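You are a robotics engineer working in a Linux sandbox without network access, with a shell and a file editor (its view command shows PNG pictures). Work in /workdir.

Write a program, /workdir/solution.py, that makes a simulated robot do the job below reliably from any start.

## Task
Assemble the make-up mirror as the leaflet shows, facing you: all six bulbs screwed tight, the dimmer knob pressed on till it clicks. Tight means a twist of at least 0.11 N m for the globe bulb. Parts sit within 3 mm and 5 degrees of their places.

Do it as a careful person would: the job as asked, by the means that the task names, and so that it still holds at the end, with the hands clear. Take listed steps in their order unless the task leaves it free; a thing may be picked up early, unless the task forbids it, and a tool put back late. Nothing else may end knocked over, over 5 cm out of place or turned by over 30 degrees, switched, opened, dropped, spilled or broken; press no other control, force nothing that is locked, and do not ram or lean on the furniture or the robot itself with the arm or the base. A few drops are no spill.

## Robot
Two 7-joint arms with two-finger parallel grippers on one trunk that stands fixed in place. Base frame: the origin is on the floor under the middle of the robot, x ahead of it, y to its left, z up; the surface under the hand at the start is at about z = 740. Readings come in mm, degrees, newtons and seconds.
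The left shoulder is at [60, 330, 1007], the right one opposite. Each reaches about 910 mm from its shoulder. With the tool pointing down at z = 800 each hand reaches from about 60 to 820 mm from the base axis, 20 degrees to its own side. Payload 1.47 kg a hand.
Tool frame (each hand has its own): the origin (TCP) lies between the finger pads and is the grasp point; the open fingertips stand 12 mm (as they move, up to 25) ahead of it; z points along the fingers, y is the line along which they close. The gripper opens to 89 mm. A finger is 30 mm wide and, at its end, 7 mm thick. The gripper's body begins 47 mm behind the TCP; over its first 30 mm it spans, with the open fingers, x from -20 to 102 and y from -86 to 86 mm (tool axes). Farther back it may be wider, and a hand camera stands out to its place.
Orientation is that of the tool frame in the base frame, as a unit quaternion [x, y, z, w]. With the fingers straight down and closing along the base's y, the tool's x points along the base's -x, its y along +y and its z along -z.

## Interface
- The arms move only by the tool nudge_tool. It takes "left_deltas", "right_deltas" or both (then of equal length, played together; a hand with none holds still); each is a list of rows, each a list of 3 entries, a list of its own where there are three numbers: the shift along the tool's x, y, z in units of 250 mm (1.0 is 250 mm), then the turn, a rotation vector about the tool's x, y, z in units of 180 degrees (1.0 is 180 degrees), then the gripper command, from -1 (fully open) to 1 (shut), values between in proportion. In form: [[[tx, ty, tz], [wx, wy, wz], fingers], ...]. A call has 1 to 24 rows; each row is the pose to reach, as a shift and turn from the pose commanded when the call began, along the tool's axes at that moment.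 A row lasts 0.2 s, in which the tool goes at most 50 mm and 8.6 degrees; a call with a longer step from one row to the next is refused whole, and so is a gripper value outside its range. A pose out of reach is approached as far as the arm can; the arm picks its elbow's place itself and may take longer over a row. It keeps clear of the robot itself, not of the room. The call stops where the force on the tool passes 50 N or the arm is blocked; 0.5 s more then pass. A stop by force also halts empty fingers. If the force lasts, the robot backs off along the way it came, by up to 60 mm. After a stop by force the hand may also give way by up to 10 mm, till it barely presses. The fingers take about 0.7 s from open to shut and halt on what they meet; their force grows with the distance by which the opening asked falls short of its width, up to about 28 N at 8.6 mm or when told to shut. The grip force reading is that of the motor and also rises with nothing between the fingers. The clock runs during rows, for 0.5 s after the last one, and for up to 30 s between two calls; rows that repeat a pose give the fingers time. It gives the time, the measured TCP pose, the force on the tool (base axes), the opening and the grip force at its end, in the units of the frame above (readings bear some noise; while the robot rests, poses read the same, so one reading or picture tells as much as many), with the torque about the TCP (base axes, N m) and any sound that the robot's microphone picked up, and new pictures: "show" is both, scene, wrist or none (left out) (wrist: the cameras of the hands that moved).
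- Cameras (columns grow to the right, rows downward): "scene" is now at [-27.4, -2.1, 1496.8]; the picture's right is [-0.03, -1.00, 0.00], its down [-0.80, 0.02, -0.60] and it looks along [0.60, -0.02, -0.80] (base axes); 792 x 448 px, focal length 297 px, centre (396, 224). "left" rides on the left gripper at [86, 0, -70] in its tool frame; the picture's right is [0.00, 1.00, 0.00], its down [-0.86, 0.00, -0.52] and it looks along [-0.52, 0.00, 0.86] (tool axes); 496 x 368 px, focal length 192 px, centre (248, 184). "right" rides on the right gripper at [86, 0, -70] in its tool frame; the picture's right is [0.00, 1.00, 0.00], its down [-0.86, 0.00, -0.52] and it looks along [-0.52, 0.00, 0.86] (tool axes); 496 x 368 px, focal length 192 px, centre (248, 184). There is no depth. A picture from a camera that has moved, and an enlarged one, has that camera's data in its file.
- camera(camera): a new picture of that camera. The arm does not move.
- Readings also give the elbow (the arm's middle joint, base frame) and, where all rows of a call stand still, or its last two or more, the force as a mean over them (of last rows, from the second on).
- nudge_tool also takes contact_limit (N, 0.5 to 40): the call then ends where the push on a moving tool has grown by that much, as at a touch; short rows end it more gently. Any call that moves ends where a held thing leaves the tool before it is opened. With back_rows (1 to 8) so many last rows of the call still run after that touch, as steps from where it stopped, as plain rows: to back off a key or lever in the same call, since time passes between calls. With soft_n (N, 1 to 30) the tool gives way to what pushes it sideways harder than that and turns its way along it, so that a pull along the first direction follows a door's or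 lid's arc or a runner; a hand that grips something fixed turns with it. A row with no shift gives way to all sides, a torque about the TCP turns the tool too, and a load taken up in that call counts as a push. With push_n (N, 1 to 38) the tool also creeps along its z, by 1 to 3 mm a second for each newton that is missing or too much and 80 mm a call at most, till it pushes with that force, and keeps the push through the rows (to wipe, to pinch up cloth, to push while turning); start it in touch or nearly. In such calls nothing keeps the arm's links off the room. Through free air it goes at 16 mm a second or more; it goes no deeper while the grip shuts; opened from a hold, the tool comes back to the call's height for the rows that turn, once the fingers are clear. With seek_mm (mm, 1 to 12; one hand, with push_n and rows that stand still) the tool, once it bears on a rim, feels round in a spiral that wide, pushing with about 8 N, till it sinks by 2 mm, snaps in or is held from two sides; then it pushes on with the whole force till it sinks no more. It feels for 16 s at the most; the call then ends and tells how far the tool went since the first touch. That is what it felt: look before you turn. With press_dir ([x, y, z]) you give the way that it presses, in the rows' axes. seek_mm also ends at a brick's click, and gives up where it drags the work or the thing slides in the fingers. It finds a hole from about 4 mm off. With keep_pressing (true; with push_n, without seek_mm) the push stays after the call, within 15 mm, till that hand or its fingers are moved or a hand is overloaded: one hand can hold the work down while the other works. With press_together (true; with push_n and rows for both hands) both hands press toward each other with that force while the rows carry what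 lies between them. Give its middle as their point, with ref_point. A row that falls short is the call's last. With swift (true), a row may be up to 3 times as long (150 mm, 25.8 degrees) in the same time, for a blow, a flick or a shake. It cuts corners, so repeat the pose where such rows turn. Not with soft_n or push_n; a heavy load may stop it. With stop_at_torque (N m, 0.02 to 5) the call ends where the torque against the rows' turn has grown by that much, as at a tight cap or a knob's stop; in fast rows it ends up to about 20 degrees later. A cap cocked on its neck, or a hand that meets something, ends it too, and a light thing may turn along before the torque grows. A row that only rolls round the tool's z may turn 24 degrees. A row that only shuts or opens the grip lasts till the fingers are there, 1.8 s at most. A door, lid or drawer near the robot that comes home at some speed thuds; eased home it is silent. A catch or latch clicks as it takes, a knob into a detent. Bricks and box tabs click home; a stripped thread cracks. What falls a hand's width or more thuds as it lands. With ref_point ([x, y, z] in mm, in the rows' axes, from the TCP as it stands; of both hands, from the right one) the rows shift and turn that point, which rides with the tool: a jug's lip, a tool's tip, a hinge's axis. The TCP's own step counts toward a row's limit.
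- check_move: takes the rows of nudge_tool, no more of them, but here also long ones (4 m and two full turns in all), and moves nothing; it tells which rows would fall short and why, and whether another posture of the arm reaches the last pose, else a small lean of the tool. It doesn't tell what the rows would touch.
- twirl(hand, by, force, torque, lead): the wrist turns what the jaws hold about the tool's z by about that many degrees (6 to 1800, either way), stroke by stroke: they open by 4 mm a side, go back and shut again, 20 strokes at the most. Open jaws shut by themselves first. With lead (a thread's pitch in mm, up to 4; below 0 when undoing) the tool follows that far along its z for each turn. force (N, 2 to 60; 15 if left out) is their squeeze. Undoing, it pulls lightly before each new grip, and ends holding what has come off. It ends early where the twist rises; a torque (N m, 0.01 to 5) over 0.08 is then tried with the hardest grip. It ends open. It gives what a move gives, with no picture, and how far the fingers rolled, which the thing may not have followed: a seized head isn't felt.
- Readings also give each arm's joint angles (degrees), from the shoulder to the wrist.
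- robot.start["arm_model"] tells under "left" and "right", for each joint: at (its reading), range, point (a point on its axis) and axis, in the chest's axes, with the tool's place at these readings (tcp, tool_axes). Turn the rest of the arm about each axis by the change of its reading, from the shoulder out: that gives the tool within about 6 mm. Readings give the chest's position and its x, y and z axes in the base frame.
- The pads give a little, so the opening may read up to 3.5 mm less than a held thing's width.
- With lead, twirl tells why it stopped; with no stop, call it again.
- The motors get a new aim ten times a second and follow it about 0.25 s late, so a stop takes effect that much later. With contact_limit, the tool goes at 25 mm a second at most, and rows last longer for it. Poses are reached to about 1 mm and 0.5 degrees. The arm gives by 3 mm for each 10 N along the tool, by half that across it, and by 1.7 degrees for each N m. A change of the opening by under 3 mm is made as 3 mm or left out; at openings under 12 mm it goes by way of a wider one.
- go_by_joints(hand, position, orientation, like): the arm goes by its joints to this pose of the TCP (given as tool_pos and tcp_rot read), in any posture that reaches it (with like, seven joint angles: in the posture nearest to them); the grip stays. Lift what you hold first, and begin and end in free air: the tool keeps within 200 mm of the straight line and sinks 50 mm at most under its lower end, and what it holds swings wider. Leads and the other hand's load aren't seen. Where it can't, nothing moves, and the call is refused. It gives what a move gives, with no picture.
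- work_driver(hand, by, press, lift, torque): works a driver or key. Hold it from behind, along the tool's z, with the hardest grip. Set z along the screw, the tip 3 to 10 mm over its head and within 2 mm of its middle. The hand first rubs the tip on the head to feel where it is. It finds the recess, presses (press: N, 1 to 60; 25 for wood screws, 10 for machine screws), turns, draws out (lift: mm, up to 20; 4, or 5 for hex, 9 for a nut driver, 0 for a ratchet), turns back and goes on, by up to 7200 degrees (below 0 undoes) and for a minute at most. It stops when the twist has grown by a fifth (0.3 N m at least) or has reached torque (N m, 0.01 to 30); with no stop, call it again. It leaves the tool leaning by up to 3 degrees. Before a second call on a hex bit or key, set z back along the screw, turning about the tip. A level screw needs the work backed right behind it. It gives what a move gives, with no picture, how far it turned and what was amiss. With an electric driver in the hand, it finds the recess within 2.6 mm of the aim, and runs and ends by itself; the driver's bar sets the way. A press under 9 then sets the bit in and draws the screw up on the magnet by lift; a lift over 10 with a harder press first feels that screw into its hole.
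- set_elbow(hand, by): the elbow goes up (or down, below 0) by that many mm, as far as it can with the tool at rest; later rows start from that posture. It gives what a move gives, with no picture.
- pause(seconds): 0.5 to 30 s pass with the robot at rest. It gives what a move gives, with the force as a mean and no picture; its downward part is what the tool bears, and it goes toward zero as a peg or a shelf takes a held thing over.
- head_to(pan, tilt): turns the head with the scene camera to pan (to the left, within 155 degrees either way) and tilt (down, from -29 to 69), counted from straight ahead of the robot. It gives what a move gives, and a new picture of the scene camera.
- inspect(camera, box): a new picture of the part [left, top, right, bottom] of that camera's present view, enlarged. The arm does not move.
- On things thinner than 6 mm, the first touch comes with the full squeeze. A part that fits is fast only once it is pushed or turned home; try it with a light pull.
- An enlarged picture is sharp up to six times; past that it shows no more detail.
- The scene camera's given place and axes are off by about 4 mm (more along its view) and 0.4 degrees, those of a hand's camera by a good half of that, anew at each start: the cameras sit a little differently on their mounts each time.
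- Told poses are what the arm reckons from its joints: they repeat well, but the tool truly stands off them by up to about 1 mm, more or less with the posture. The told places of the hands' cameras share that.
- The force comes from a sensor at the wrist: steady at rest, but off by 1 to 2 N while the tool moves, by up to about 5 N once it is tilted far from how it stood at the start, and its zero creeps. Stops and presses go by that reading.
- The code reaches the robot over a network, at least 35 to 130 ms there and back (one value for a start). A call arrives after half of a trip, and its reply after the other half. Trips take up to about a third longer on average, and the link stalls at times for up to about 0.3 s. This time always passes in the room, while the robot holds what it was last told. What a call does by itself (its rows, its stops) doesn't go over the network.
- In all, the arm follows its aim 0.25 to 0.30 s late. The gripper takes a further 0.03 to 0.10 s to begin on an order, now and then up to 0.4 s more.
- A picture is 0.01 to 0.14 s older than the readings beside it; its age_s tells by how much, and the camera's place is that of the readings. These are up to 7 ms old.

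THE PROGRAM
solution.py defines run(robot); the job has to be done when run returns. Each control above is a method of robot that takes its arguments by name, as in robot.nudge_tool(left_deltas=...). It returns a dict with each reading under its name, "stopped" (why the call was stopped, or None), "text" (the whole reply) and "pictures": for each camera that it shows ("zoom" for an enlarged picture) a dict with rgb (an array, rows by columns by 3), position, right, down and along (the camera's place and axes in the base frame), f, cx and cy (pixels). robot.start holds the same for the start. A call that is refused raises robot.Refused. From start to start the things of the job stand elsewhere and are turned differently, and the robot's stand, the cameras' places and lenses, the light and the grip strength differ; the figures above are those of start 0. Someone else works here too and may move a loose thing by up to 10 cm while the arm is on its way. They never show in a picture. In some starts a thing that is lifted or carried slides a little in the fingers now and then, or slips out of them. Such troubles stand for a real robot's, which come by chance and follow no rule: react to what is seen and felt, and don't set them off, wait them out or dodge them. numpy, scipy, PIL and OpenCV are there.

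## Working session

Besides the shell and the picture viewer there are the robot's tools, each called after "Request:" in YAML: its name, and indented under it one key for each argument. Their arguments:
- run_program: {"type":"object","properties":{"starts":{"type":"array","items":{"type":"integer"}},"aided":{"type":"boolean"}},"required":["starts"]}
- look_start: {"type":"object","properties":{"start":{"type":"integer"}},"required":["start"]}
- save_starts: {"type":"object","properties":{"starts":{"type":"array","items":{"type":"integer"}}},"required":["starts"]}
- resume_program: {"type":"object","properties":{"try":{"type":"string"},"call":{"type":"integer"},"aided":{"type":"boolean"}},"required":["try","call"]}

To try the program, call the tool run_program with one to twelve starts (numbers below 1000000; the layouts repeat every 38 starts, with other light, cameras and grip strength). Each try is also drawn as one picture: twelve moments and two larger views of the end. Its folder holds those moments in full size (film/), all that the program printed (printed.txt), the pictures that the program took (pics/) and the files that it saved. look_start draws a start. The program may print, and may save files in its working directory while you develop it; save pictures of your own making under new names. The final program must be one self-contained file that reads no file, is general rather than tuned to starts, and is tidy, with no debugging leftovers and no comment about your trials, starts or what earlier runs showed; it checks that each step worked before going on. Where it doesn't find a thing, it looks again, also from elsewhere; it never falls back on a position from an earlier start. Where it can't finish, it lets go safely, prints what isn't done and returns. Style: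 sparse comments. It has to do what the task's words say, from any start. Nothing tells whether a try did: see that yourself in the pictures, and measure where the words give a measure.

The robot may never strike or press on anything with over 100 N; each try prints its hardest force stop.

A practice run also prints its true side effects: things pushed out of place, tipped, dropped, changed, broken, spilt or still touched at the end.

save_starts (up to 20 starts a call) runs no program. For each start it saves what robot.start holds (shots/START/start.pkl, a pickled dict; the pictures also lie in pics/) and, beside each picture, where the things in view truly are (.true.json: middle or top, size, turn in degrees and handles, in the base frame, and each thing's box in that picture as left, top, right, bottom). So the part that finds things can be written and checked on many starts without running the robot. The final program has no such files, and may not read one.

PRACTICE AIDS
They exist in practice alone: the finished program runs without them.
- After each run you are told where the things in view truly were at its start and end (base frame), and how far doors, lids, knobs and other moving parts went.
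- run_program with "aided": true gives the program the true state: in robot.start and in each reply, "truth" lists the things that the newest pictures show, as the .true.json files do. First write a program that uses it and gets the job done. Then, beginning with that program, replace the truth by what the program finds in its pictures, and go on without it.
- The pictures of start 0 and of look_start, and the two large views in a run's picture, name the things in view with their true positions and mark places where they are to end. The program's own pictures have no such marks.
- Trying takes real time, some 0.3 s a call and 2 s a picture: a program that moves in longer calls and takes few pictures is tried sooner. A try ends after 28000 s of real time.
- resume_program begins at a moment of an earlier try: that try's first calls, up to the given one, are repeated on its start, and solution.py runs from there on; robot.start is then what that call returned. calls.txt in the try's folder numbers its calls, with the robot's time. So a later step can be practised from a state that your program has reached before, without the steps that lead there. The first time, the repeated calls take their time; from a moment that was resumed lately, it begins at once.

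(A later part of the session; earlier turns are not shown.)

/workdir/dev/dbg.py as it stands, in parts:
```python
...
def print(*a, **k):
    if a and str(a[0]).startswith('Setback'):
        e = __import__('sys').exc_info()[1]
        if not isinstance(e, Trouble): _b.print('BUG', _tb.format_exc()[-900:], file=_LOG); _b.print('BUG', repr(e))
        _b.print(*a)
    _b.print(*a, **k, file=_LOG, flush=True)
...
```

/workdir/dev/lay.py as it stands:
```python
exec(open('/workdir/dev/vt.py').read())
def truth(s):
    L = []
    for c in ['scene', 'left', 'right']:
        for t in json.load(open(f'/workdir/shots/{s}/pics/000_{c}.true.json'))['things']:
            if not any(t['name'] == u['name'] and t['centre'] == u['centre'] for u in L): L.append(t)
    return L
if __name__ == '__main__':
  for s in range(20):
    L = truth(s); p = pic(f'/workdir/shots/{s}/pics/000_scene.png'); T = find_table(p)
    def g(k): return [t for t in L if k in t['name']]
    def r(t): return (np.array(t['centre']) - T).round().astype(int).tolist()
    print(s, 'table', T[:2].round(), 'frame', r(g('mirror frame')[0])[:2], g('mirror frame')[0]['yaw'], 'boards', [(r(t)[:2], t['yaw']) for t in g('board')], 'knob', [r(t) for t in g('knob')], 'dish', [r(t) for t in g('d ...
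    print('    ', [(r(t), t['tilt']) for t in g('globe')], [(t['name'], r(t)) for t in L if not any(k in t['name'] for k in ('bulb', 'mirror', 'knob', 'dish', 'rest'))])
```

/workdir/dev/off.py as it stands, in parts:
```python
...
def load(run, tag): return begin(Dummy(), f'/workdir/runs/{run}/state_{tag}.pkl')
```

```bash
cd /workdir; sed -n 1,384p runs/039_start163/log.txt | grep -v "^#" | cut -c1-200 | tail -n +151; grep -n "#15[0-9]\|#16[0-9]" runs/039_start163/log.txt | cut -c1-220
```

```text
    bulb 22 at [609.6 -420.8 818.6] err [-0.4 1.2 -0.4] yaw -92.7/22.0 tilt 67.6/69 (#258)
>> check_hold right
   grasp [0.7 0.1 13.9] axis [0.79 0.01 0.62]
    bulb 22 at [575.5 -364.4 837.7] err [0.5 1.6 0.7] yaw 153.6/-117.0 tilt 1.0/2 (#260)
>> look_round right
    bulb 26 at [667.9 -247.9 756.6] err [0.9 2.1 0.6] yaw -178.7/-46.0 tilt 70.2/69 (#268)
>> stand_bulb right bulb 26
>> take right bulb 26
   grasp [0.2 -0.8 14.0] axis [0.71 0.40 0.58] tool [-0.01 -0.26 -0.97]
>> check_hold right
   grasp [0.4 0.1 14.0] axis [0.70 0.41 0.58]
    bulb 26 at [666.8 -249.4 810.7] err [-0.2 1.6 -0.3] yaw -178.6/-45.0 tilt 69.3/69 (#275)
>> check_hold right
   grasp [0.9 0.1 14.1] axis [0.72 0.41 0.56]
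    bulb 26 at [635.7 -365.8 837.6] err [0.7 0.2 0.6] yaw 63.4/168.0 tilt 2.0/0 (#283)
>> look_round right
    bulb 26 at [636.2 -366.6 777.8] err [-0.8 0.4 -0.2] yaw 63.4/167.0 tilt 0.0/0 (#293)
    bulb 21 at [751.1 -455.9 764.5] err [0.1 2.1 0.5] yaw -131.3/33.0 tilt 73.2/71 (#293)
>> stand_bulb right bulb 21
>> take right bulb 21
   grasp [-0.4 0.5 14.4] axis [0.66 -0.00 0.75] tool [0.36 -0.36 -0.86]
>> check_hold right
   grasp [-0.3 -0.1 14.5] axis [0.67 -0.01 0.74]
    bulb 21 at [751.1 -457.0 819.3] err [0.1 1.0 0.3] yaw -131.2/33.0 tilt 72.7/71 (#300)
>> check_hold right
   grasp [-0.2 0.1 14.9] axis [0.68 -0.00 0.73]
    bulb 21 at [696.4 -367.8 837.2] err [0.4 1.2 0.2] yaw 123.5/-103.0 tilt 0.9/2 (#302)
180:    knob at [700.0 -140.4 769.7] err [0.0 2.6 -0.3] yaw -88.9/-89.0 tilt 0.0/0 (#150)
186:#151 t=198.8 nudg9 L  p=[631.1 55.7 830.1] F=[0.4 0.8 -0.5] T=[-0.05 -0.05 -0.03] op=51.3 q=[76 49 -49 100 -11 35 74] 
187:#153 t=199.7 nudg1 L  p=[650.0 70.0 801.8] F=[0.2 0.7 -0.2] T=[-0.09 -0.04 -0.05] op=51.3 q=[72 53 -47 98 -10 32 73] 
188:#154 t=201.9 nudg8 L contact_limit=5 p=[667.8 87.3 777.3] F=[0.4 1.1 -0.3] T=[-0.11 -0.03 -0.05] op=51.3 q=[68 56 -46 97 -10 29 72] 
189:#155 t=203.1 nudg1 L  p=[667.6 87.7 778.9] F=[0.1 1.1 2.2] T=[-0.04 -0.08 -0.03] op=39.9 q=[68 56 -46 97 -10 28 72] 
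191:#156 t=204.8 nudg5 L  p=[667.6 87.1 832.3] F=[-0.2 0.6 -0.6] T=[-0.04 -0.10 -0.05] op=39.9 q=[70 50 -48 98 -11 33 70] 
194:    bulb 17 at [681.1 93.7 820.4] err [-0.9 -0.3 -0.6] yaw -80.4/-54.0 tilt 84.0/88 (#157)
195:#158 t=209.3 nudg17 L  p=[674.8 135.7 852.8] F=[0.0 -0.8 0.0] T=[0.10 -0.01 0.05] op=39.9 q=[15 44 -17 83 65 74 83] 
198:    bulb 17 at [676.3 124.4 837.8] err [3.3 -0.6 1.8] yaw 33.7/107.0 tilt 2.0/11 (#159)
199:#160 t=211.0 nudg4 L  p=[675.4 136.0 810.3] F=[-0.4 -1.1 0.1] T=[0.12 -0.05 0.10] op=39.9 q=[13 50 -16 80 66 74 82] 
200:#161 t=212.2 nudg10 L contact_limit=2.5 p=[675.3 135.7 807.8] F=[-0.1 -1.2 0.5] T=[0.12 -0.03 0.08] op=39.9 q=[13 50 -16 80 66 74 82] stopped in row 3 (left hand): the force on the tool changed by as much as was aske
201:#162 t=213.7 nudg4 L push_n=5 p=[675.7 135.7 807.7] F=[-1.8 -0.5 5.0] T=[0.10 0.08 0.04] op=39.9 q=[13 50 -16 80 66 74 82] 
202:#163 t=229.0 nudg2 L push_n=5 seek_mm=4 p=[667.4 135.1 795.4] F=[-0.6 -0.6 1.4] T=[0.10 -0.04 0.09] op=39.9 q=[13 49 -14 84 67 70 80] the left tool went since the first touch: [-8.0, -0.8, -12.0] | stopped in row 2 (
203:#164 t=229.9 nudg1 L  p=[667.3 135.2 795.2] F=[0.1 -0.9 0.4] T=[0.13 0.01 0.04] op=51.3 q=[13 49 -14 84 67 70 80] 
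204:#165 t=231.3 nudg3 L  p=[671.0 184.7 838.2] F=[-0.1 -0.8 0.5] T=[0.13 -0.02 0.06] op=51.3 q=[9 45 -16 83 63 76 81] 
208:#167 t=235.5 nudg13 L  p=[578.1 60.7 912.2] F=[0.4 0.9 -0.1] T=[-0.12 0.01 -0.02] op=88.8 q=[67 35 -38 89 -11 68 105] 
```

```bash
cd /workdir; cat src/e_find.py | sed -n 1,208p
```

```text
# ---------------------------------------------------------------- finding things

def best(found):
    return max(found, key=lambda f: f[0], default=(0, None))


def spun(point, yaws, anchor=(0, 0, 0)):
    return [shift(point) @ turn(Z, yaw) @ shift(np.negative(anchor)) for yaw in yaws]


def within(T, half, points):
    return (np.abs(apply(inv(T), points)[..., :2]) < half).all(-1)


def level(point, z):
    return np.array([point[0], point[1], z])


def settle(picture, outline, T, yaw=2):
    """Refines the pose of something that stands level at a known height."""
    return fit([picture], outline, T, (5, 5, .3, .05, .05, yaw), 4)


def find_table(picture):
    """The middle of the table's front edge."""
    point = np.array([280, 0, TABLE])
    for way in (Y, X, Y):
        point = max((point + s * way for s in range(-260, 261, 3)), key=lambda p: evidence(picture, table_outline, shift(p)))
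    return point


def find_cloth(picture, centre, reach):
    """Boxes round large pink heaps."""
    points, layers, seen = picture.from_above(level(centre, TABLE + 20), reach, 8)
    pink = layers @ np.float32(PINK)
    count, labels = cv2.connectedComponents(((pink > np.median(pink[seen]) + .45) & seen).astype('u1'))
    heaps = [points[labels == i] for i in range(1, count) if (labels == i).sum() > 130]
    return [(shift((h.min(0) + h.max(0)) / 2), (*np.ptp(h, axis=0)[:2] / 2, 50), 0) for h in heaps]


def find_frame(picture, centre, reach):
    spots = blobs(picture, GOLD, 9, level(centre, FRAME_REST + 19), reach + 120, 20)
    layout, guesses = SOCKETS * [1, 1, 0], []
    for a in spots:
        for b in spots[np.abs(norm(spots - a) - 90) < 8]:
            yaw = np.degrees(np.arctan2(*(a - b)[1::-1])) - 90
            for socket in layout[:4]:
                T = spun(level(a, FRAME_REST), [yaw], socket)[0]
                misses = norm(apply(T, layout)[:, None, :2] - spots[:, :2]).min(1)
                guesses.append((np.exp(-(misses / 10) ** 2).sum(), T))
    score, T = best(match(picture, frame_outline, [T @ turn(Z, a) for a in (-2, 0, 2)], 8)
                    for _, T in sorted(guesses, key=lambda g: -g[0])[:6])
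    if T is None:
        return score, T
    T = settle(picture, frame_outline, T)[1]
    return score, best((match(picture, tongue_outline, [F], 2)[0], F) for F in (T, T @ turn(Z, 180)))[1]


def find_foot(picture, centre, reach, free):
    spots = [p for p in blobs(picture, GOLD, 20, level(centre, TABLE + 42), reach + 30, 12) if free(p)][:4]
    score, T = best(match(picture, foot_outline, spun(p, range(0, 360, 10), SLOT - 12 * Z), 16, 4) for p in spots)
    if T is None:
        return score, T
    score, T = match(picture, foot_outline, [T @ turn(Z, a) for a in range(-8, 9, 2)], 8)
    return score, settle(picture, foot_outline, T)[1]


def find_boards(picture, centre, reach, free):
    found = []
    for p in [p for p in blobs(picture, DARK, 60, level(centre, BOARD_TOP), reach, 12) if free(p)][:5]:
        score, T = match(picture, board_outline, spun(p, range(-90, 90, 6)), 60, 6)
        for span, cell in ((45, 3), (8, 2)):
            score, T = match(picture, board_outline, [T @ turn(Z, a) for a in range(-4, 5, 2)], span, cell)
        if score > .52:
            found.append((score, settle(picture, board_outline, T)[1]))
    return distinct(found, 140)[:2]


def holders_on(picture, board):
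    """The three holders' mouths, whichever way round the board lies."""
    def score(places):
        return sum(match(picture, holder_outline, [shift(p)], 2, 1)[0] for p in places)
    return max((apply(board, HOLDERS * [a, b, 1]) for a in (1, -1) for b in (1, -1)), key=score)


def find_leaflet(picture, centre, reach):
    score, T = best(match(picture, leaflet_outline, spun(level(centre, TABLE) + (x, y, 0), range(-24, 25, 4)), 48, 8)
                    for x in range(0, reach, 100) for y in range(-reach, reach + 1, 100))
    return match(picture, leaflet_outline, [T @ turn(Z, a) for a in range(-4, 5)], 16)


def find_round(picture, outline, kind, radius, top, centre, reach, free):
    spots = [p for p in blobs(picture, kind, radius, level(centre, top - 3), reach, 16) if free(p)][:6]
    cell = min(2, 3 / picture.scale(centre))
    return best(match(picture, outline, [shift(level(p, top))], .7 * radius, cell) for p in spots)


def find_globes(picture, centre, reach, free):
    spots = [p for p in blobs(picture, PALE, GLOBE, level(centre, TABLE + 27), reach, 60) if free(p)]
    eye = picture.pose[:3, 3]
    found = [match(picture, globe_outline, [shift(p + unit(eye - p) * d) for d in (0, -8, 10, 22)], 14) for p in spots]
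    return distinct([f for f in found if f[0] > .4], 30)


def distinct(found, apart):
    kept = []
    for score, T in sorted(found, key=lambda f: -f[0]):
        if all(norm(T[:3, 3] - K[:3, 3]) > apart for _, K in kept):
            kept.append((score, T))
    return kept


def bulb_at(centre, axis):
    return pointing(centre, axis, np.cross(axis, (.1, .2, 1)))


def fit_globe(picture, centre):
    """Refines a globe's place: (share of its outline that fits, centre)."""
    view = pointing(centre, centre - picture.pose[:3, 3], X + .3 * Y)
    share, T = fit([picture], globe_outline, view, (4, 4, 15, 0, 0, 0), 3.5)
    return share, T[:3, 3]


def fit_bulb(picture, T):
    return fit([picture], bulb_outline, T, (2, 2, 2, 6, 6, 0), 2.5)


def leans(T, step, n):
    return [T @ twist((0, 0, 0, a * step, b * step, 0)) for a in range(-n, n + 1) for b in range(-n, n + 1)]


def find_base(picture, centre, floor):
    """How a bulb lies whose globe has this centre: (whether the picture leaves no doubt, pose)."""
    poses = [bulb_at(centre, heading(a) * np.sin(t) - Z * np.cos(t)) for t in np.radians([180, 165, 148, 130, 115, 100, 85, 70, 54, 36, 18, 0])
             for a in np.linspace(0, 360, int(1 + 40 * np.sin(t)), endpoint=False) if centre[2] - 35 * np.cos(t) > floor + 2]
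    found = []
    for _, tip in distinct([(evidence(picture, bulb_outline, B, 2.5), B @ shift(40 * Z)) for B in poses], 9)[:8]:
        share, B = fit_bulb(picture, max(leans(tip @ shift(-40 * Z), 3, 2), key=lambda B: evidence(picture, bulb_outline, B)))
        found.append(((share - .55) * len(bulb_outline(picture.eye(B))) + .3 * evidence(picture, bulb_outline, B), B))
    score, B = best(found)
    rival = best(f for f in found if angle(f[1][:3, 2], B[:3, 2]) > 14)[0]
    return score > max(rival + 4, 15) and angle(picture.eye(B), Z) < 135, B


def fit_limb(picture, T, reach=12):
    """Finds a globe that lies close before the camera; its turn stays."""
    view = pointing(T[:3, 3], T[:3, 3] - picture.pose[:3, 3], picture.pose[:3, 0])
    axis = T[:3, 2] @ view[:3, :3]

    def outline(eye):
        rows = ball(eye, GLOBE, ANY, 64)
        return rows[rows[:, 6:9] @ axis < .75]

    guesses = [view] + [match(picture, outline, [view @ shift(0, 0, d)], reach, .7)[1] for d in range(-reach, reach + 1, 3)]
    share, view = max((fit([picture], outline, guess, (2, 2, 4, 0, 0, 0), 1.2) for guess in guesses),
                      key=lambda f: f[0] - .012 * norm(f[1][:3, 3] - T[:3, 3]))
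    return share, pose(view[:3, 3], T[:3, :3])


def fit_carried(picture, T):
    """Finds a bulb that is held from the side."""
    share, T = fit_limb(picture, T)
    return share, fit([picture], lambda eye: bulb_outline(eye) * (np.arange(12) < 9), T, (.2, .2, .2, 6, 6, 0), 2.5)[1]


def fit_held(picture, T):
    """Finds a bulb that is held end on."""
    T = fit_limb(picture, T)[1]
    tips = distinct([(evidence(picture, held_outline, L), L @ shift(40 * Z)) for L in leans(T, 1.5, 8)], 2.5)[:4]
    found = [fit([picture], held_outline, L, (1, 1, 1, 3, 3, 0), 1) for L in [T] + [tip @ shift(-40 * Z) for _, tip in tips]]
    return max(found, key=lambda f: f[0] - .004 * angle(f[1][:3, 2], T[:3, 2]))


def fit_collar(picture, B):
    """Finds the socket that a bulb points into: (share of it that fits, how far the globe stands out)."""
    def collar(out):
        return B @ shift(0, 0, out) @ turn(X, 180)
    out = max(np.arange(25, 47, .5), key=lambda out: match(picture, collar_outline(out), [collar(out)], 1, .5)[0])
    M = match(picture, collar_outline(out), [collar(out)], 2, .5)[1]
    share, M = fit([picture], collar_outline(out), M, (1, 1, 2, 0, 0, 0), 1.2)
    return share, apply(inv(B), picture.on_plane(picture.project(M[:3, 3]), B[:3, 3], B[:3, 0]))[2]


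def pointer_yaw(picture, T):
    """The knob's pose, turned so that its y runs along the dark pointer."""
    along, across = np.linspace(4.5, 10, 12), np.linspace(-2.2, 2.2, 23)
    T = min((T @ turn(Z, yaw) for yaw in range(0, 360, 3)),
            key=lambda K: picture.at(picture.project(apply(K, np.outer(along, Y))))[..., 0].sum())
    light = picture.at(picture.project(apply(T, along[:, None, None] * Y + across[:, None] * X)), True).sum(-1)
    dark = np.maximum(0, (light[:, [0, -1]].min(1) + light.min(1))[:, None] / 2 - light) + 1e-6
    slope = np.polyfit(along, dark @ across / dark.sum(1), 1)[0]
    return T @ turn(Z, -np.degrees(np.clip(slope, -.15, .15)))


def fit_foot(picture, T):
    return settle(picture, foot_outline, T)


def fit_dish(picture, T):
    return fit([picture], dish_outline, T, (3, 3, 1.5, 3, 3, 0), 4)


def fit_knob(picture, T):
    guesses = T, match(picture, chamfer_outline, [T], 9, .6)[1]
    share, T = best(fit([picture], chamfer_outline, guess, (3, 3, 1, 1.5, 1.5, 0), 1.5) for guess in guesses)
    return share, pointer_yaw(picture, T)
```

```bash
cd /workdir; ls runs/039_start158/; grep -v "^#" runs/039_start158/log.txt | cut -c1-200 | sed -n 25,90p; cat dev/off.py; cat dev/e15.py; cat src/d_parts.py | sed -n 1,50p
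```

```text
calls.txt
film
film.png
log.txt
pics
printed.txt
solution.py
state_c116.pkl
state_c145.pkl
state_c170.pkl
state_c190.pkl
state_c46.pkl
state_c63.pkl
state_c92.pkl
    bulb 17 at [539.7 308.1 757.3] err [8.7 -4.9 -10.7] yaw -26.6/58.0 tilt 0.0/90 (#46)
    bulb 18 at [424.1 296.1 757.3] err [10.1 -1.9 -6.7] yaw -26.6/-169.0 tilt 0.0/69 (#46)
    bulb 19 at [511.8 371.9 757.3] err [-1.2 11.9 -6.7] yaw -26.6/-76.0 tilt 0.0/69 (#46)
    bulb 20 at [523.7 -194.4 757.3] err [-0.3 -10.4 -6.7] yaw -26.6/-5.0 tilt 0.0/69 (#46)
== saved c46 at call 46
>> turn_foot
>> take left foot
   grasp [-1.0 -28.5 51.7] axis [0.01 -0.00 -1.00] tool [0.01 -0.00 -1.00]
>> look_at_foot left
    foot at [505.1 24.4 767.2] err [1.1 -0.6 0.2] yaw -89.8/-90.0 tilt 0.0/0 (#63)
== saved c63 at call 63
>> fit_knob
>> look_round right
    knob at [439.2 -187.2 757.0] err [0.2 -0.2 -0.0] yaw 0.0/27.0 tilt 0.0/0 (#74)
    bulb 16 at [510.4 -263.3 763.9] err [0.4 0.7 -0.1] yaw -142.9/-56.0 tilt 68.7/69 (#74)
    bulb 15 at [417.9 -220.6 764.4] err [-0.1 0.4 0.4] yaw -122.6/60.0 tilt 69.9/69 (#74)
    bulb 20 at [524.4 -184.4 764.0] err [0.4 -0.4 0.0] yaw -14.7/-5.0 tilt 70.1/69 (#74)
>> take right knob
!! take: the fingers met something by the knob
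!! fit_knob: the fingers met something by the knob
Setback: the fingers met something by the knob.
>> clear_hand left
>> clear_hand right
>> survey
    frame at [339.4 95.2 789.0] err [0.4 0.2 0.0] yaw -3.0/-3.0 tilt 0.0/0 (#92)
    knob at [440.7 -186.7 757.0] err [1.7 0.3 -0.0] yaw 0.0/27.0 tilt 0.0/0 (#92)
    dish at [381.8 394.2 761.0] err [-0.2 0.2 0.0] yaw -0.0/175.0 tilt 0.0/0 (#92)
    bulb 21 at [418.1 -214.3 757.3] err [-4.9 7.7 -6.7] yaw -26.6/55.0 tilt 0.0/70 (#92)
    bulb 22 at [505.8 -254.2 757.3] err [-4.2 9.8 -6.7] yaw -26.6/-55.0 tilt 0.0/69 (#92)
    bulb 23 at [540.2 308.6 757.3] err [9.2 -4.4 -10.7] yaw -26.6/58.0 tilt 0.0/90 (#92)
    bulb 24 at [521.7 -192.4 757.3] err [-2.3 -8.4 -6.7] yaw -26.6/-5.0 tilt 0.0/69 (#92)
    bulb 25 at [424.4 294.6 757.3] err [10.4 -3.4 -6.7] yaw -26.6/-169.0 tilt 0.0/69 (#92)
    bulb 26 at [511.8 371.9 757.3] err [-1.2 11.9 -6.7] yaw -26.6/-76.0 tilt 0.0/69 (#92)
== saved c92 at call 92
>> fit_knob
>> look_round right
    knob at [439.6 -187.3 757.0] err [0.6 -0.3 -0.0] yaw -0.0/27.0 tilt 0.0/0 (#100)
    bulb 22 at [510.9 -263.3 763.8] err [0.9 0.7 -0.2] yaw -143.1/-55.0 tilt 68.7/69 (#100)
    bulb 21 at [422.6 -221.6 764.2] err [-0.4 0.4 0.2] yaw -133.1/55.0 tilt 69.1/70 (#100)
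    bulb 24 at [524.7 -184.5 764.0] err [0.7 -0.5 -0.0] yaw -14.9/-5.0 tilt 69.8/69 (#100)
>> take right knob
!! take: the fingers missed the knob
!! fit_knob: the fingers missed the knob
Setback: the fingers missed the knob.
>> clear_hand left
>> clear_hand right
>> survey
    frame at [339.3 95.2 789.0] err [0.3 0.2 0.0] yaw -3.0/-3.0 tilt 0.0/0 (#116)
    knob at [440.7 -186.7 757.0] err [1.7 0.3 -0.0] yaw 0.0/27.0 tilt 0.0/0 (#116)
    dish at [381.8 394.2 761.0] err [-0.2 0.2 0.0] yaw -0.0/175.0 tilt 0.0/0 (#116)
    bulb 27 at [416.1 -216.3 757.3] err [-3.9 7.7 -6.7] yaw -26.6/49.0 tilt 0.0/70 (#116)
    bulb 28 at [509.8 -252.2 757.3] err [-3.2 10.8 -6.7] yaw -26.6/-32.0 tilt 0.0/69 (#116)
    bulb 29 at [540.2 308.6 757.3] err [9.2 -4.4 -10.7] yaw -26.6/58.0 tilt 0.0/90 (#116)
    bulb 30 at [521.7 -192.4 757.3] err [-2.3 -8.4 -6.7] yaw -26.6/-5.0 tilt 0.0/69 (#116)
    bulb 31 at [424.4 294.6 757.3] err [10.4 -3.4 -6.7] yaw -26.6/-169.0 tilt 0.0/69 (#116)
    bulb 32 at [511.8 371.9 757.3] err [-1.2 11.9 -6.7] yaw -26.6/-76.0 tilt 0.0/69 (#116)
== saved c116 at call 116
>> fit_knob
>> look_round right
    knob at [439.4 -187.3 757.0] err [0.4 -0.3 -0.0] yaw -0.0/27.0 tilt 0.0/0 (#124)
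    bulb 28 at [512.9 -261.8 763.6] err [-0.1 1.2 -0.4] yaw -148.1/-32.0 tilt 69.4/69 (#124)
    bulb 27 at [420.4 -223.4 764.2] err [0.4 0.6 0.2] yaw -139.7/49.0 tilt 70.8/70 (#124)
    bulb 30 at [524.6 -184.5 764.2] err [0.6 -0.5 0.2] yaw -14.9/-5.0 tilt 69.8/69 (#124)
>> take right knob
!! take: the fingers missed the knob
!! fit_knob: the fingers missed the knob
"""offline: load a saved job state"""
exec(open('/workdir/dev/vt.py').read())
exec(open('/workdir/dev/dbg.py').read())
class Dummy:
    class Refused(Exception): pass
    start = {}
def load(run, tag): return begin(Dummy(), f'/workdir/runs/{run}/state_{tag}.pkl')
def run(robot):
    job = begin(robot, '/workdir/runs/022_start0/state_framed.pkl'); job.calls = 205; job.forget('bulb 29'); job.fitted |= {'foot'}; job.calibrated = True; job.snaps = 1
    go(job, lambda j: len(j.tight) >= 2 or j.setbacks > 1)


# ---------------------------------------------------------------- the parts

BOARD_TOP, HOLDER_TOP, FRAME_REST = TABLE + 8, TABLE + 21, TABLE + 41
TABLE_HALF, TABLE_DEPTH = 615, 820

# The frame's origin is the middle of its plate: x across, y up, z out of its face.
SOCKETS = np.array([(x, y, 25.) for y in (90, 0, -90) for x in (-74, 74)])
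TONGUE_END = np.array([0, -182., 0])
# The foot's origin is under its middle: x to its right, y to its back.
SLOT, RING, SHAFT = np.array([0, 29, 54.]), np.array([-60, -18.2, 20]), np.array([66, -22, 20.])
SEATS = {'knob': shift(SHAFT + 19 * Z), 'dish': shift(RING + 26 * Z), 'frame': pose((0, 29, 204), np.array([X, Z, -Y]).T)}
# A board's origin is the middle of its floor; y points to the side with the holders.
HOLDERS = np.array([(x, 30, 13.) for x in (-75, -15, 45)])
# A bulb's origin is the centre of its globe; z points to its base.
GLOBE, BULB_TIP = 20., 41.

SHAPES = {
    'bulb': [(shift(0, 0, 0), (0, 0, 0), GLOBE), (shift(0, 0, 19), (0, 0, 0), 10.5), (shift(0, 0, 31), (0, 0, 4), 7)],
    'knob': [(shift(0, 0, -9), (13, 9), 0)],
    'dish': [(shift(0, 0, -13), (28, 13), 0)],
    'foot': [(shift(0, 0, 10), (100, 57.5, 10), 0), (shift(SLOT - 17 * Z), (33, 17, 17), 0),
             (shift(RING + 2.5 * Z), (25, 2.5), 0), (shift(SHAFT + 7 * Z), (3, 7), 0)],
    'frame': [(shift(0, 0, 0), (98, 120, 9), 0), (shift(0, -151, 0), (23, 31, 9), 0)]
    + [(shift(s - 8 * Z), (11, 8), 0) for s in SOCKETS],
    'rest': [(shift(0, -35, -35), (95, 155, 6), 0)] + [(shift(0, y, -21), (88, 13, 12), 0) for y in (95, -92)],
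    'board': [(shift(0, 0, -2.5), (110, 75, 5.5), 0)],
    'holder': [(shift(0, 0, -6.5), (13.7, 6.5), 0)],
    'leaflet': [(turn(Y, 20) @ shift(15, 0, 142), (15, 212, 142), 0), (shift(145, 0, 130), (55, 212, 135), 0)],
}


def socket_outline(eye, n=16):
    return drum(eye, np.zeros(3), 11.05, 13.7, GOLD, n)


def mouth_outline(eye):
    """A socket seen from close by."""
    near = unit(eye * [1, 1, 0])
    lip, floor = ring(-1.4 * Z, 7.4, GOLD, 24, -1), ring(-14.4 * Z, 7.4, GOLD, 24, -1)
    return np.vstack([drum(eye, -.4 * Z, 11.5, 13.6, GOLD, 32), ring(np.zeros(3), 8.7, ANY, 24),
                      lip[lip[:, :3] @ near > 4], floor[floor[:, :3] @ near < -4]])


def collar_outline(out):
    """What is seen of a socket past a bulb whose globe stands so far out."""
    def outline(eye):
        rows = np.vstack([drum(eye, -.4 * Z, 11.5, 13.6, GOLD, 40), ring(np.zeros(3), 8.7, ANY, 32)])
        return rows[~behind_bulb(out * Z + rows[:, :3] * [1, 1, -1], out * Z + eye * [1, 1, -1], .8)]
```

```bash
cd /workdir; grep -n "^#\(6[4-9]\|7[0-9]\|8[0-9]\|10[0-9]\) " runs/039_start158/log.txt | cut -c1-260; cat dev/pc.py; cat dev/sim.py
```

```text
83:#64 t=90.7 go_b L like=[47 4 -19 111 -13 73 76] off=2 p=[490.3 158.0 973.3] F=[0.6 0.1 -0.5] T=[0.01 0.07 0.05] op=88.8 q=[45 4 -17 111 -13 73 76] 
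84:#65 t=92.3 go_b L like=[19 -19 -9 121 -7 82 38] off=0 p=[424.4 292.5 1055.5] F=[0.7 0.1 -0.5] T=[0.00 0.10 0.01] op=88.8 q=[19 -19 -10 121 -6 82 38] 
85:#66 t=94.7 go_b L like=[-8 -42 0 130 0 92 0] off=0 p=[316.2 365.6 1102.3] F=[0.5 0.0 -0.5] T=[0.01 0.07 0.01] op=88.8 q=[-8 -42 -0 130 -0 92 0] 
87:#67 t=96.6 go_b R like=[-12 -38 19 136 -3 74 28] off=1 p=[379.3 -312.8 1053.5] F=[-0.2 -0.1 0.1] T=[0.01 -0.03 0.01] op=88.8 q=[-11 -37 19 136 -3 75 28] 
88:#68 t=98.0 go_b R like=[-16 -33 39 142 -6 57 55] off=0 p=[415.9 -242.8 989.1] F=[0.0 -0.1 -0.1] T=[0.01 0.00 0.00] op=88.8 q=[-16 -33 38 142 -6 57 55] 
89:#69 t=99.3 go_b R like=[-21 -29 58 149 -9 39 82] off=0 p=[412.1 -162.5 911.5] F=[-0.6 -0.4 0.4] T=[0.07 -0.04 0.05] op=88.8 q=[-21 -29 59 148 -9 39 82] 
90:#70 t=100.4 nudg2 R  p=[410.2 -163.2 911.8] F=[-0.5 -0.2 0.6] T=[0.06 -0.01 0.03] op=88.8 q=[-21 -30 59 149 -8 39 82] 
96:#76 t=108.9 go_b R like=[-50 -23 72 149 -42 14 75] off=1 p=[501.8 -203.2 898.1] F=[-0.3 -0.3 0.2] T=[0.04 0.00 0.03] op=88.8 q=[-50 -23 72 149 -41 14 74] 
97:#77 t=110.3 go_b R like=[-79 -17 84 148 -75 -11 68] off=6 p=[497.8 -211.4 855.1] F=[0.1 -0.3 0.1] T=[0.05 0.03 0.02] op=88.8 q=[-77 -16 83 150 -69 -10 62] 
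98:#78 t=111.9 go_b R like=[-108 -11 97 148 -109 -36 62] off=3 p=[406.6 -222.6 840.5] F=[-0.3 -0.5 0.3] T=[0.03 -0.02 0.00] op=88.8 q=[-106 -13 95 149 -106 -38 60] 
99:#79 t=113.5 nudg2 R  p=[406.5 -221.8 840.6] F=[0.0 0.0 0.2] T=[-0.02 0.01 0.00] op=37.3 q=[-106 -14 96 148 -106 -38 60] 
100:#81 t=114.5 nudg1 R  p=[418.1 -208.7 806.9] F=[-0.1 0.2 1.1] T=[0.04 0.07 0.02] op=37.5 q=[-119 -21 112 150 -91 -41 48] 
101:#82 t=115.9 nudg8 R contact_limit=5 p=[421.8 -205.5 798.8] F=[0.3 -0.2 -0.1] T=[0.03 0.05 0.02] op=37.3 q=[-121 -24 114 150 -87 -42 46] stopped in row 4 (right hand): the force on the tool changed by as much as was asked; the commanded pose now lies on the
107:#83 t=119.2 nudg5 R contact_limit=15 p=[400.9 -228.4 857.2] F=[-0.2 0.2 0.1] T=[-0.03 0.00 -0.01] op=37.3 q=[-91 -10 80 147 -115 -37 68] 
109:#84 t=120.7 go_b R like=[-70 -16 64 143 -90 -10 55] off=3 p=[537.5 -286.2 916.8] F=[-0.1 -0.8 0.2] T=[0.09 0.03 0.07] op=37.3 q=[-67 -14 62 143 -90 -8 55] 
110:#85 t=122.0 go_b R like=[-49 -22 49 139 -65 17 43] off=2 p=[576.8 -345.7 1029.1] F=[-0.1 -0.3 0.4] T=[0.04 0.05 0.01] op=37.3 q=[-48 -21 47 139 -66 17 44] 
111:#86 t=123.5 go_b R like=[-34 -28 32 136 -44 42 29] off=0 p=[514.4 -432.7 1099.5] F=[-0.2 -0.6 0.4] T=[0.10 0.04 0.05] op=37.3 q=[-35 -28 32 136 -44 42 29] 
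112:#87 t=124.9 go_b R like=[-21 -35 16 133 -22 67 15] off=1 p=[413.7 -441.0 1106.0] F=[0.0 -0.3 0.4] T=[0.07 0.03 0.01] op=37.3 q=[-21 -35 15 133 -22 67 15] 
113:#88 t=126.2 go_b R like=[-8 -42 0 130 0 92 0] off=0 p=[316.1 -366.0 1103.1] F=[0.0 -0.2 0.3] T=[0.03 0.01 0.00] op=37.3 q=[-8 -42 -0 130 -0 92 -0] 
135:#102 t=145.4 nudg15 R  p=[406.5 -223.0 842.2] F=[0.1 -0.3 0.1] T=[0.02 0.03 0.02] op=36.8 q=[-8 -17 26 162 69 22 88] 
136:#104 t=146.5 nudg1 R  p=[418.5 -208.4 810.1] F=[0.1 -0.5 0.5] T=[0.03 0.04 0.02] op=36.8 q=[-5 -5 27 157 82 15 76] 
137:#105 t=148.8 nudg8 R contact_limit=5 p=[428.1 -198.0 780.1] F=[0.3 -0.3 0.5] T=[0.02 0.07 0.03] op=36.8 q=[-4 5 28 151 97 9 61] 
138:#106 t=149.8 nudg1 R  p=[428.3 -197.9 780.5] F=[0.6 0.2 1.6] T=[-0.02 0.02 0.05] op=32.9 q=[-4 5 28 151 97 9 61] 
139:#107 t=150.9 nudg1 R  p=[428.1 -198.2 780.4] F=[0.1 -0.3 0.3] T=[0.03 0.04 0.02] op=37.5 q=[-4 5 28 151 98 9 60] 
145:#108 t=154.2 nudg5 R contact_limit=15 p=[407.0 -221.0 837.8] F=[0.1 -0.2 0.3] T=[0.00 0.05 0.02] op=37.5 q=[-6 -16 26 162 71 20 88] 
147:#109 t=155.4 go_b R like=[-7 -22 19 154 53 38 66] off=0 p=[427.9 -194.3 912.1] F=[0.3 -0.1 0.3] T=[-0.01 0.05 0.02] op=37.5 q=[-7 -22 20 154 53 38 66] 
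"""call number -> picture file of a whole try"""
import glob, re
def picmap(run):
    n, out = 0, {}
    calls = [l for l in open(f'/workdir/runs/{run}/calls.txt') if re.match(r'\s*\d+', l)]
    Z = sorted(glob.glob(f'/workdir/runs/{run}/pics/*_zoom.png'), key=lambda f: int(f.split('/')[-1].split('_')[0]))
    I = [int(re.match(r'\s*(\d+)', l)[1]) for l in calls if 'inspect' in l]
    return dict(zip(I, Z))
if __name__ == '__main__':
    import sys
    from PIL import Image
    m = picmap(sys.argv[1]); ims = [Image.open(m[int(c)]).resize((496, 368)) for c in sys.argv[2:]]; w = min(3, len(ims))
    S = Image.new('RGB', (496 * w, 368 * ((len(ims) + w - 1) // w)))
    for i, im in enumerate(ims): S.paste(im, (i % w * 496, i // w * 368))
    S.save('/workdir/v/a.png')
"""offline: the whole job on a kinematic robot with perfect sight; tests logic and planning. usage: sim.py seeds..."""
import sys, traceback
exec(open('/workdir/dev/lay.py').read().split('if __name__')[0])
if not os.path.exists('/workdir/dev/tables.pkl'): pickle.dump([find_table(pic(f'/workdir/shots/{s}/pics/000_scene.png')) for s in range(20)], open('/workdir/dev/tables.pkl', 'wb'))
TABLES = pickle.load(open('/workdir/dev/tables.pkl', 'rb'))
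VERBOSE = os.environ.get('V')
class World:
    def __init__(w, seed):
        s = seed % 20; rng = w.rng = np.random.default_rng(seed); L = truth(s); w.start = pickle.load(open(f'/workdir/shots/{s}/start.pkl', 'rb'))
        w.table = TABLES[s]; off = np.zeros(3)
        if seed >= 100:
            new = np.array([rng.choice([180, 225, 272, 272, 323, 368]), rng.choice([-115, -60, 35, 86]), TABLE]); off = new - w.table; w.table = new
        def g(k): return [(np.array(t['centre']) + off, t['yaw'], t['tilt']) for t in L if k in t['name']]
        c, yaw, _ = g('mirror frame')[0]; w.frame = flat(*c[:2], 781, yaw) @ shift(0, 31, 0)
        c, yaw, _ = g('mirror foot')[0]; w.foot = flat(*c[:2], TABLE, yaw)
        B = g('board') or [(w.table + (280, y, 10), -90, 0) for y in (270, -270)]
        w.boards = [flat(*c[:2], BOARD_TOP, yaw + 90) for c, yaw, _ in B]
        w.holders = [apply(T, HOLDERS * [1, -np.sign(T[1, 3] - w.table[1]), 1]) for T in w.boards]
        w.round = {}
        for k, h in (('knob', 9), ('dish', 13)):
            c, _, _ = g(k)[0]; w.round[k] = flat(*(c + h * Z), rng.uniform(0, 360))
        w.leaflet = flat(*(w.table + (rng.uniform(480, 560), rng.uniform(295, 390), 0)), rng.uniform(-12, 12))
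        w.cloth = [(shift(w.table + (440, -490, 20)), (110, 105, 50), 0)]
        room = Room({'table': [(shift(0, 0, TABLE - 500), (2000, 2000, 500), 0)]}); put = lambda n, T: room.things.__setitem__(n, [(T @ S, h, r) for S, h, r in SHAPES[n.split()[0]]])
        put('frame', w.frame); put('rest', w.frame); put('foot', w.foot); put('knob', w.round['knob']); put('dish', w.round['dish'])
        for i, T in enumerate(w.boards): put(f'board {i}', T)
        for i, m in enumerate(np.vstack(w.holders)): put(f'holder {i}', shift(m))
        w.bulbs, body = [], as_balls(SHAPES['bulb'])
        for c, _, tilt in g('globe'):
            if tilt < 20: T = bulb_at(min(np.vstack(w.holders), key=lambda m: norm(m - c)) + 28 * Z, -Z)
            else:
                C = np.array([bulb_at(c - 10.7 * a, a) for h in rng.permutation(72) * 5 for a in [heading(h) * np.sin(np.radians(tilt)) - Z * np.cos(np.radians(tilt))]])
                gap, tip = room.hand_clearance(C, body), room.hand_clearance(C, body[1:])
                T = C[np.argmax(np.minimum(gap, -1.5) - (.3 * np.maximum(0, tip - 1) if tilt > 76 else 0))]
            w.bulbs.append(T); put(f'bulb {len(w.bulbs)}', T)
class Robot:
    class Refused(Exception): pass
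    def __init__(s, w):
        s.start = w.start; s.r = {**w.start, 'text': '', 'stopped': None}; s.t = s.calls = 0; s.notes = []; s.job = None
        s.ch = {h: Chain(s.start['arm_model'][h], pose(s.start['chest position'])) for h in ('left', 'right')}
        s.q = {h: np.radians(s.start[h + '_joint angles']) for h in s.ch}; s.out(0); s.start = {**s.r}
    def out(s, dt):
        s.t += dt; s.calls += 1; s.r = dict(s.r); s.r['t'] = round(s.t, 1)
        for h in s.ch:
            T = s.ch[h].forward(s.q[h][None])[0][0]; s.r[h + '_tool_pos'] = T[:3, 3].tolist(); s.r[h + '_tcp_rot'] = Rotation.from_matrix(T[:3, :3]).as_quat().tolist(); s.r[h + '_joint angles'] = np.degrees(s.q[h]).tolist()
        return s.r
    def where(s): return '<'.join(f.name for f in traceback.extract_stack()[::-1] if f.name not in ('where', 'audit', 'call', 'rows', 'nudge_tool', 'go_by_joints', 'g', 'go', 'work', 'one', '<module>'))[:70]
    def audit(s, h, path):
        arm = getattr(s.job, h); w = s.where()
        a, b = arm.gaps(path, ('foot', 'frame', 'table', *s.job.loose('holder'), *s.job.loose('board'), *s.job.fitted) if not 'reach' in w and not 'park' in w else ('foot',) * (arm.held == 'frame'))
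        if a.min() < 5 or b.min() < -2.5 and not any(k in w for k in ('hand_over', 'raise_frame', 'lay_frame')): s.notes.append(f'[{h[0]} arm {a.min():.0f} hand {b.min():.0f} {w}]')
        if VERBOSE: print(f'#{s.calls} t={s.t:.0f} {h[0]} {s.ch[h].forward(path[-1:])[0][0][:3, 3].round()} q {np.degrees(path[-1]).round()} gaps {a.min():.0f} {b.min():.0f} {w}')
    def nudge_tool(s, **k):
        s.r['text'] = 'heard: snap' if k.get('push_n') == 12 else ''
        for h in s.ch:
            if h + '_deltas' not in k: continue
            rows = k[h + '_deltas']; assert len(rows) <= 24; arm = getattr(s.job, h); T = s.ch[h].forward(s.q[h][None])[0][0]
            P = [T @ twist(np.r_[np.array(r[0]) * 250, np.array(r[1]) * 180]) for r in rows]
            path, miss = s.ch[h].follow(s.q[h][None], P)
            bad = (path[0] < s.ch[h].limits[:, 0]).any(1) | (path[0] > s.ch[h].limits[:, 1]).any(1)
            if miss[0] > 2 or bad.any():
                s.notes.append(f'[{h[0]} REACH {miss[0]:.0f} {s.where()}]'); s.r['text'] = 'out of reach'; path = path[:, :max(1, bad.argmax())]
            s.q[h] = path[0, -1]; width = round(89 * (1 - rows[-1][2]) / 2, 1)
            if width > 0: s.r[h + '_opening'] = width
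            elif 'grip' in s.where():
                f = sys._getframe()
                while f.f_code.co_name != 'grip': f = f.f_back
                f = f.f_back; n = f.f_code.co_name
                s.r[h + '_opening'] = f.f_locals['size'] - 1.5 if n == 'take' else 38.5 if n == 'regrip' else 33 if n == 'raise_frame' and s.r[h + '_opening'] > 40 else 17
            if len(rows) > 1: s.audit(h, path[0])
        return s.out(.2 * len(rows) + .7)
    def go_by_joints(s, hand, position, orientation, like):
        a, like = s.q[hand], np.radians(like); T = s.ch[hand].forward(like[None])[0][0]
        q = s.ch[hand].solve(T, like[None] + W.rng.normal(0, .04, (1, 7))); s.q[hand] = q[0] if len(q) and np.abs(q[0] - like).max() < .3 else like; s.r['text'] = ''
        s.audit(hand, a + (s.q[hand] - a) * np.linspace(0, 1, 40)[:, None]); return s.out(1 + np.degrees(np.abs(a - like).max()) / 50)
    def head_to(s, **k): return {**s.out(1), 'pictures': {'scene': s.start['pictures']['scene']}}
class Picture(Picture):
    def __init__(s, shot, camera): s.camera, s.told, s.f, s.middle = camera, camera.carrier() @ camera.offset, 300, np.zeros(2)
Camera.look = Camera.overview = lambda s, *a: Picture(None, s)
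Bench.check_board = lambda *a: None
def near(L, p): return min(L, key=lambda T: norm(T[:3, 3] - p))
find_table = lambda p: W.table
find_cloth = lambda *a: W.cloth
find_leaflet = lambda *a: (.9, W.leaflet)
find_frame = lambda *a: (.9, W.frame)
find_foot = lambda *a: (.9, W.foot)
find_boards = lambda *a: [(.9, T) for T in W.boards]
holders_on = lambda p, T: min(W.holders, key=lambda H: norm(H[0] - T[:3, 3]))
find_round = lambda p, outline, *a: (.9, W.round['knob' if outline is knob_outline else 'dish'])
find_globes = lambda p, c, reach, free: [(.9, shift(T[:3, 3])) for T in W.bulbs if norm((T[:3, 3] - c)[:2]) < reach]
fit_globe = lambda p, c: (.9, near(W.bulbs, c)[:3, 3])
find_base = lambda p, c, floor: (True, near(W.bulbs, c))
fit_carried = fit_held = fit_limb = lambda p, T, *a: (.9, T)
fit_collar = lambda *a: (.9, 37)
fit_foot = lambda p, T: (.9, W.foot)
pointer_yaw = lambda p, T: pose(T[:3, 3], W.round['knob'][:3, :3]) if 'knob' in W.round else T
match = lambda p, o, poses, *a: (.9, poses[0] if o is mouth_outline else poses[len(poses) // 2])
fit = lambda P, o, T, *a, **k: (.9, T)
def wrap_(cls, name, after):
    f = getattr(cls, name)
    def g(s, *a, **k):
        before = a[0].held; r = f(s, *a, **k); after(s, before, *a); return r
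    setattr(cls, name, g)
def taken(job, _, arm, name, *a):
    if name.startswith('bulb'): T = near(W.bulbs, arm.source[:3, 3]); W.bulbs = [B for B in W.bulbs if B is not T]
    W.round.pop(name, None); W.log.append(f'{arm.side[0]}{name[0].upper()}' + (f'{a[1]:.0f}' if name == 'foot' else ''))
def put(job, name, arm, *a):
    T = job.places[name]
    if name.startswith('bulb'):
        lay = not job.holder_under(T[:3, 3]); W.bulbs.append(turn(Z, W.rng.normal(0, 30) * lay, T[:3, 3]) @ T); W.log.append('lay' if lay else '|')
    if name == 'foot': W.foot = T
wrap_(Bench, 'take', taken); wrap_(Bench, 'release', put)
def back(job, name, arm):
    if name.startswith('bulb'): W.bulbs.append(arm.source)
    elif name in ROUND: W.round[name] = arm.source
wrap_(Job, 'set_down', back)
_plan = Arm.plan
def plan(s, options, skip=(), width=None):
    try: return _plan(s, options, skip, width)
    except Cramped:
        O = sorted([o for o in options if np.isfinite(o[0])], key=lambda o: o[0]); st = dict(opts=len(O), ik=0, follow=0, margin=0, pace=0, arm=0, hand=0)
        for base, poses in O[:60:3]:
            rng = np.random.default_rng(0); q = s.chain.solve(poses[0], np.radians(rng.uniform([-110, -50, -150, 40, -170, -60, -170], [110, 90, 150, 150, 170, 150, 170], (48, 7)))); st['ik'] += len(q)
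            if not len(q): continue
            P, miss = s.chain.follow(q, between(poses, 30, 8)); ok = miss < .5; st['follow'] += ok.sum(); ok &= s.chain.margin(P).min(1) > 3; st['margin'] += ok.sum()
            ok &= np.degrees(np.abs(np.diff(P, axis=1)).max((1, 2), initial=0)) < 25; st['pace'] += ok.sum()
            if ok.any(): a, h = s.gaps(P[ok], skip, width); st['arm'] += (a.min(1) > 8).sum(); st['hand'] += ((a.min(1) > 8) & (h[:, 0] > 2)).sum()
        W.log.append('{' + ' '.join(f'{k}={v}' for k, v in st.items()) + '}')
        if os.environ.get('STOP'): globals().update(A=s, OPT=options, SKIP=skip, WIDTH=width); raise KeyboardInterrupt
        raise
Arm.plan = plan
def tighten(self, arm, k, first, span):
    self.regrip(arm, k, first); arm.roll(span); arm.grip(49); arm.roll(-span); arm.grip(0) if 0 else None; arm.roll(W.rng.uniform(30, span))
    self.tight.add(k); arm.move(arm.pose @ shift(0, 0, -65), step=25); W.log.append(f'k{k}:{span}'); self.robot.t += 50
Job.tighten = tighten
def _lean(job):
    W.leans = getattr(W, 'leans', 0) + 1; W.log.append('lean'); return 4 * (W.leans < 2)
Job.frame_lean = _lean
def one(seed):
    global W, print
    W = World(seed); W.log = []; robot = Robot(W); job = robot.job = Job(robot); t = time.process_time()
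    import builtins
    print = lambda *a: (W.log.append(f'\n    !{a[0]} ({robot.calls} {"<".join(f.name for f in traceback.extract_tb(sys.exc_info()[2])[::-1])[:90]})\n    ') if sys.exc_info()[2] else W.log.append(a[0][:60])) if not a[0].startswith('#') else builtins.print(*a)
    for a in job.arms: a.bias = np.zeros(3)
    try: job.work(); job.finish()
    except KeyboardInterrupt: pass
    except Exception: W.log.append(traceback.format_exc()[-900:])
    print = builtins.print
    print(f'{seed} {W.table[:2]} foot {W.foot[:2, 3].round()} t={robot.t:.0f} cpu={time.process_time() - t:.0f}', ' '.join(W.log).replace(' |', '|').replace('The mirror is assembled and all six bulbs are tight.', 'OK'), *(['\n    '] + robot.notes[:6] if robot.notes else []), flush=True)
    return job
if __name__ == '__main__':
    for s in sys.argv[1:]: job = one(int(s))
```

```bash
cd /workdir; cat dev/ed.py; cat dev/vt.py | head -30; cat > dev/y1.py <<'EOF'
exec(open('/workdir/dev/off.py').read())
job = load('039_start158', 'c63')
for n, T in job.places.items(): print(n, T[:3, 3], T[:3, 2])
import json
for l in open('/workdir/runs/039_start158/calls.txt').read().split('\n')[78:84]: print(l[:300])
EOF
FAKE=1 python3 dev/y1.py
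```

```text
def sub(f, a, b, n=1):
    f = f if '/' in f else __import__('glob').glob(f'/workdir/src/{f}_*.py')[0]
    s = open(f).read(); assert s.count(a) >= 1, (f, a[:60]); assert n != 1 or s.count(a) == 1, (f, a[:60], s.count(a)); open(f, 'w').write(s.replace(a, b))
def span(f, a, b, new):
    f = f if '/' in f else __import__('glob').glob(f'/workdir/src/{f}_*.py')[0]
    s = open(f).read(); assert s.count(a) == 1, (a, s.count(a)); i = s.index(a); j = s.index(b, i) if b else len(s); open(f, 'w').write(s[:i] + new + s[j:])
"""offline vision test helpers"""
import os; os.environ['FAKE']='1'; os.environ['OMP_NUM_THREADS']='1'
import glob, json, re, time, pickle
from PIL import Image
exec(''.join(open(f).read() for f in sorted(glob.glob('/workdir/src/*.py'))))
np.set_printoptions(precision=2, suppress=True, linewidth=200)
class Cam:
    def __init__(s): s.mount = np.zeros(6)
def shot(f):
    p = json.load(open(f.replace('.png', '.json'))); p['rgb'] = np.array(Image.open(f).convert('RGB')); return p
def pic(f, cam=None):
    s = shot(f); p = Picture(s, cam or Cam()); p.rgb = s['rgb']; p.name = f; return p
def zooms(d): return sorted(glob.glob(d + '/pics/*_zoom.png'))
def draw(p, items, sc=2, crop=None):
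    im = cv2.resize(p.rgb, None, fx=sc, fy=sc, interpolation=cv2.INTER_CUBIC); U = []
    for outline, T in items:
        e, u, n = p.trace(outline(p.eye(T)), T); U.append(u)
        for a, b in zip(u, n):
            q = ((a + .5) * sc - .5); cv2.circle(im, tuple((q * 8).astype(int)), 8, (0, 255, 255), -1, cv2.LINE_AA, 3)
    if crop and len(np.vstack(U)):
        U = np.vstack(U) * sc; c = (U.min(0) + U.max(0)) / 2; im = cv2.getRectSubPix(im, (crop, crop), tuple(map(float, c)))
    return im
def sheet(ims, cols, out='/workdir/v/a.png'):
    h = max(i.shape[0] for i in ims); w = max(i.shape[1] for i in ims); S = np.zeros((h * ((len(ims) + cols - 1) // cols), w * cols, 3), 'u1')
    for k, i in enumerate(ims): S[k // cols * h:k // cols * h + i.shape[0], k % cols * w:k % cols * w + i.shape[1]] = i
    Image.fromarray(S).save(out)
def label(im, t): im = np.ascontiguousarray(im); cv2.putText(im, t, (3, 14), 0, .45, (255, 255, 0), 1, cv2.LINE_AA); return im
def survey(d):
    """scene overview, calibration pictures and close-ups of an e9 run"""
    Z_ = zooms(d); T = json.load(open(d + '/truth.json')); names = [l.split(None, 2)[2].strip() for l in open(d + '/log.txt') if l.startswith('PIC')]
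frame [341.01 126.16 781.  ] [ 0. -0.  1.]
board 1 [ 446.58 -187.96  747.94] [ 0. -0.  1.]
holder 2 [ 373.66 -153.23  760.94] [0. 0. 1.]
holder 3 [ 433.54 -157.06  760.94] [0. 0. 1.]
holder 4 [ 493.41 -160.9   760.93] [0. 0. 1.]
board 5 [455.64 355.84 747.92] [0. 0. 1.]
holder 6 [380.72 325.62 760.93] [0. 0. 1.]
holder 7 [440.72 325.79 760.93] [0. 0. 1.]
holder 8 [500.72 325.97 760.92] [0. 0. 1.]
knob [ 440.72 -186.7   765.99] [ 0. -0.  1.]
dish [381.87 394.1  774.  ] [-0. -0.  1.]
leaflet [616.05 446.58 740.  ] [0. 0. 1.]
rest [341.01 126.16 781.  ] [ 0. -0.  1.]
bulb 15 [ 412.09 -214.33  768.  ] [-0. -0. -1.]
bulb 16 [ 505.8  -254.21  768.  ] [-0. -0. -1.]
bulb 17 [539.7  308.06 768.  ] [-0. -0. -1.]
bulb 18 [424.05 296.1  768.  ] [-0. -0. -1.]
bulb 19 [511.79 371.87 768.  ] [-0. -0. -1.]
bulb 20 [ 523.74 -194.39  768.  ] [-0. -0. -1.]
foot [505.11  24.44 740.17] [ 0. -0.  1.]
79 113.5 s nudge_tool
80 113.6 s inspect
81 114.5 s nudge_tool
82 115.9 s nudge_tool
83 119.2 s nudge_tool
84 120.7 s go_by_joints
```

```bash
cd /workdir; python3 dev/pc.py 039_start158 71 80 103
```

```text
(no output)
```

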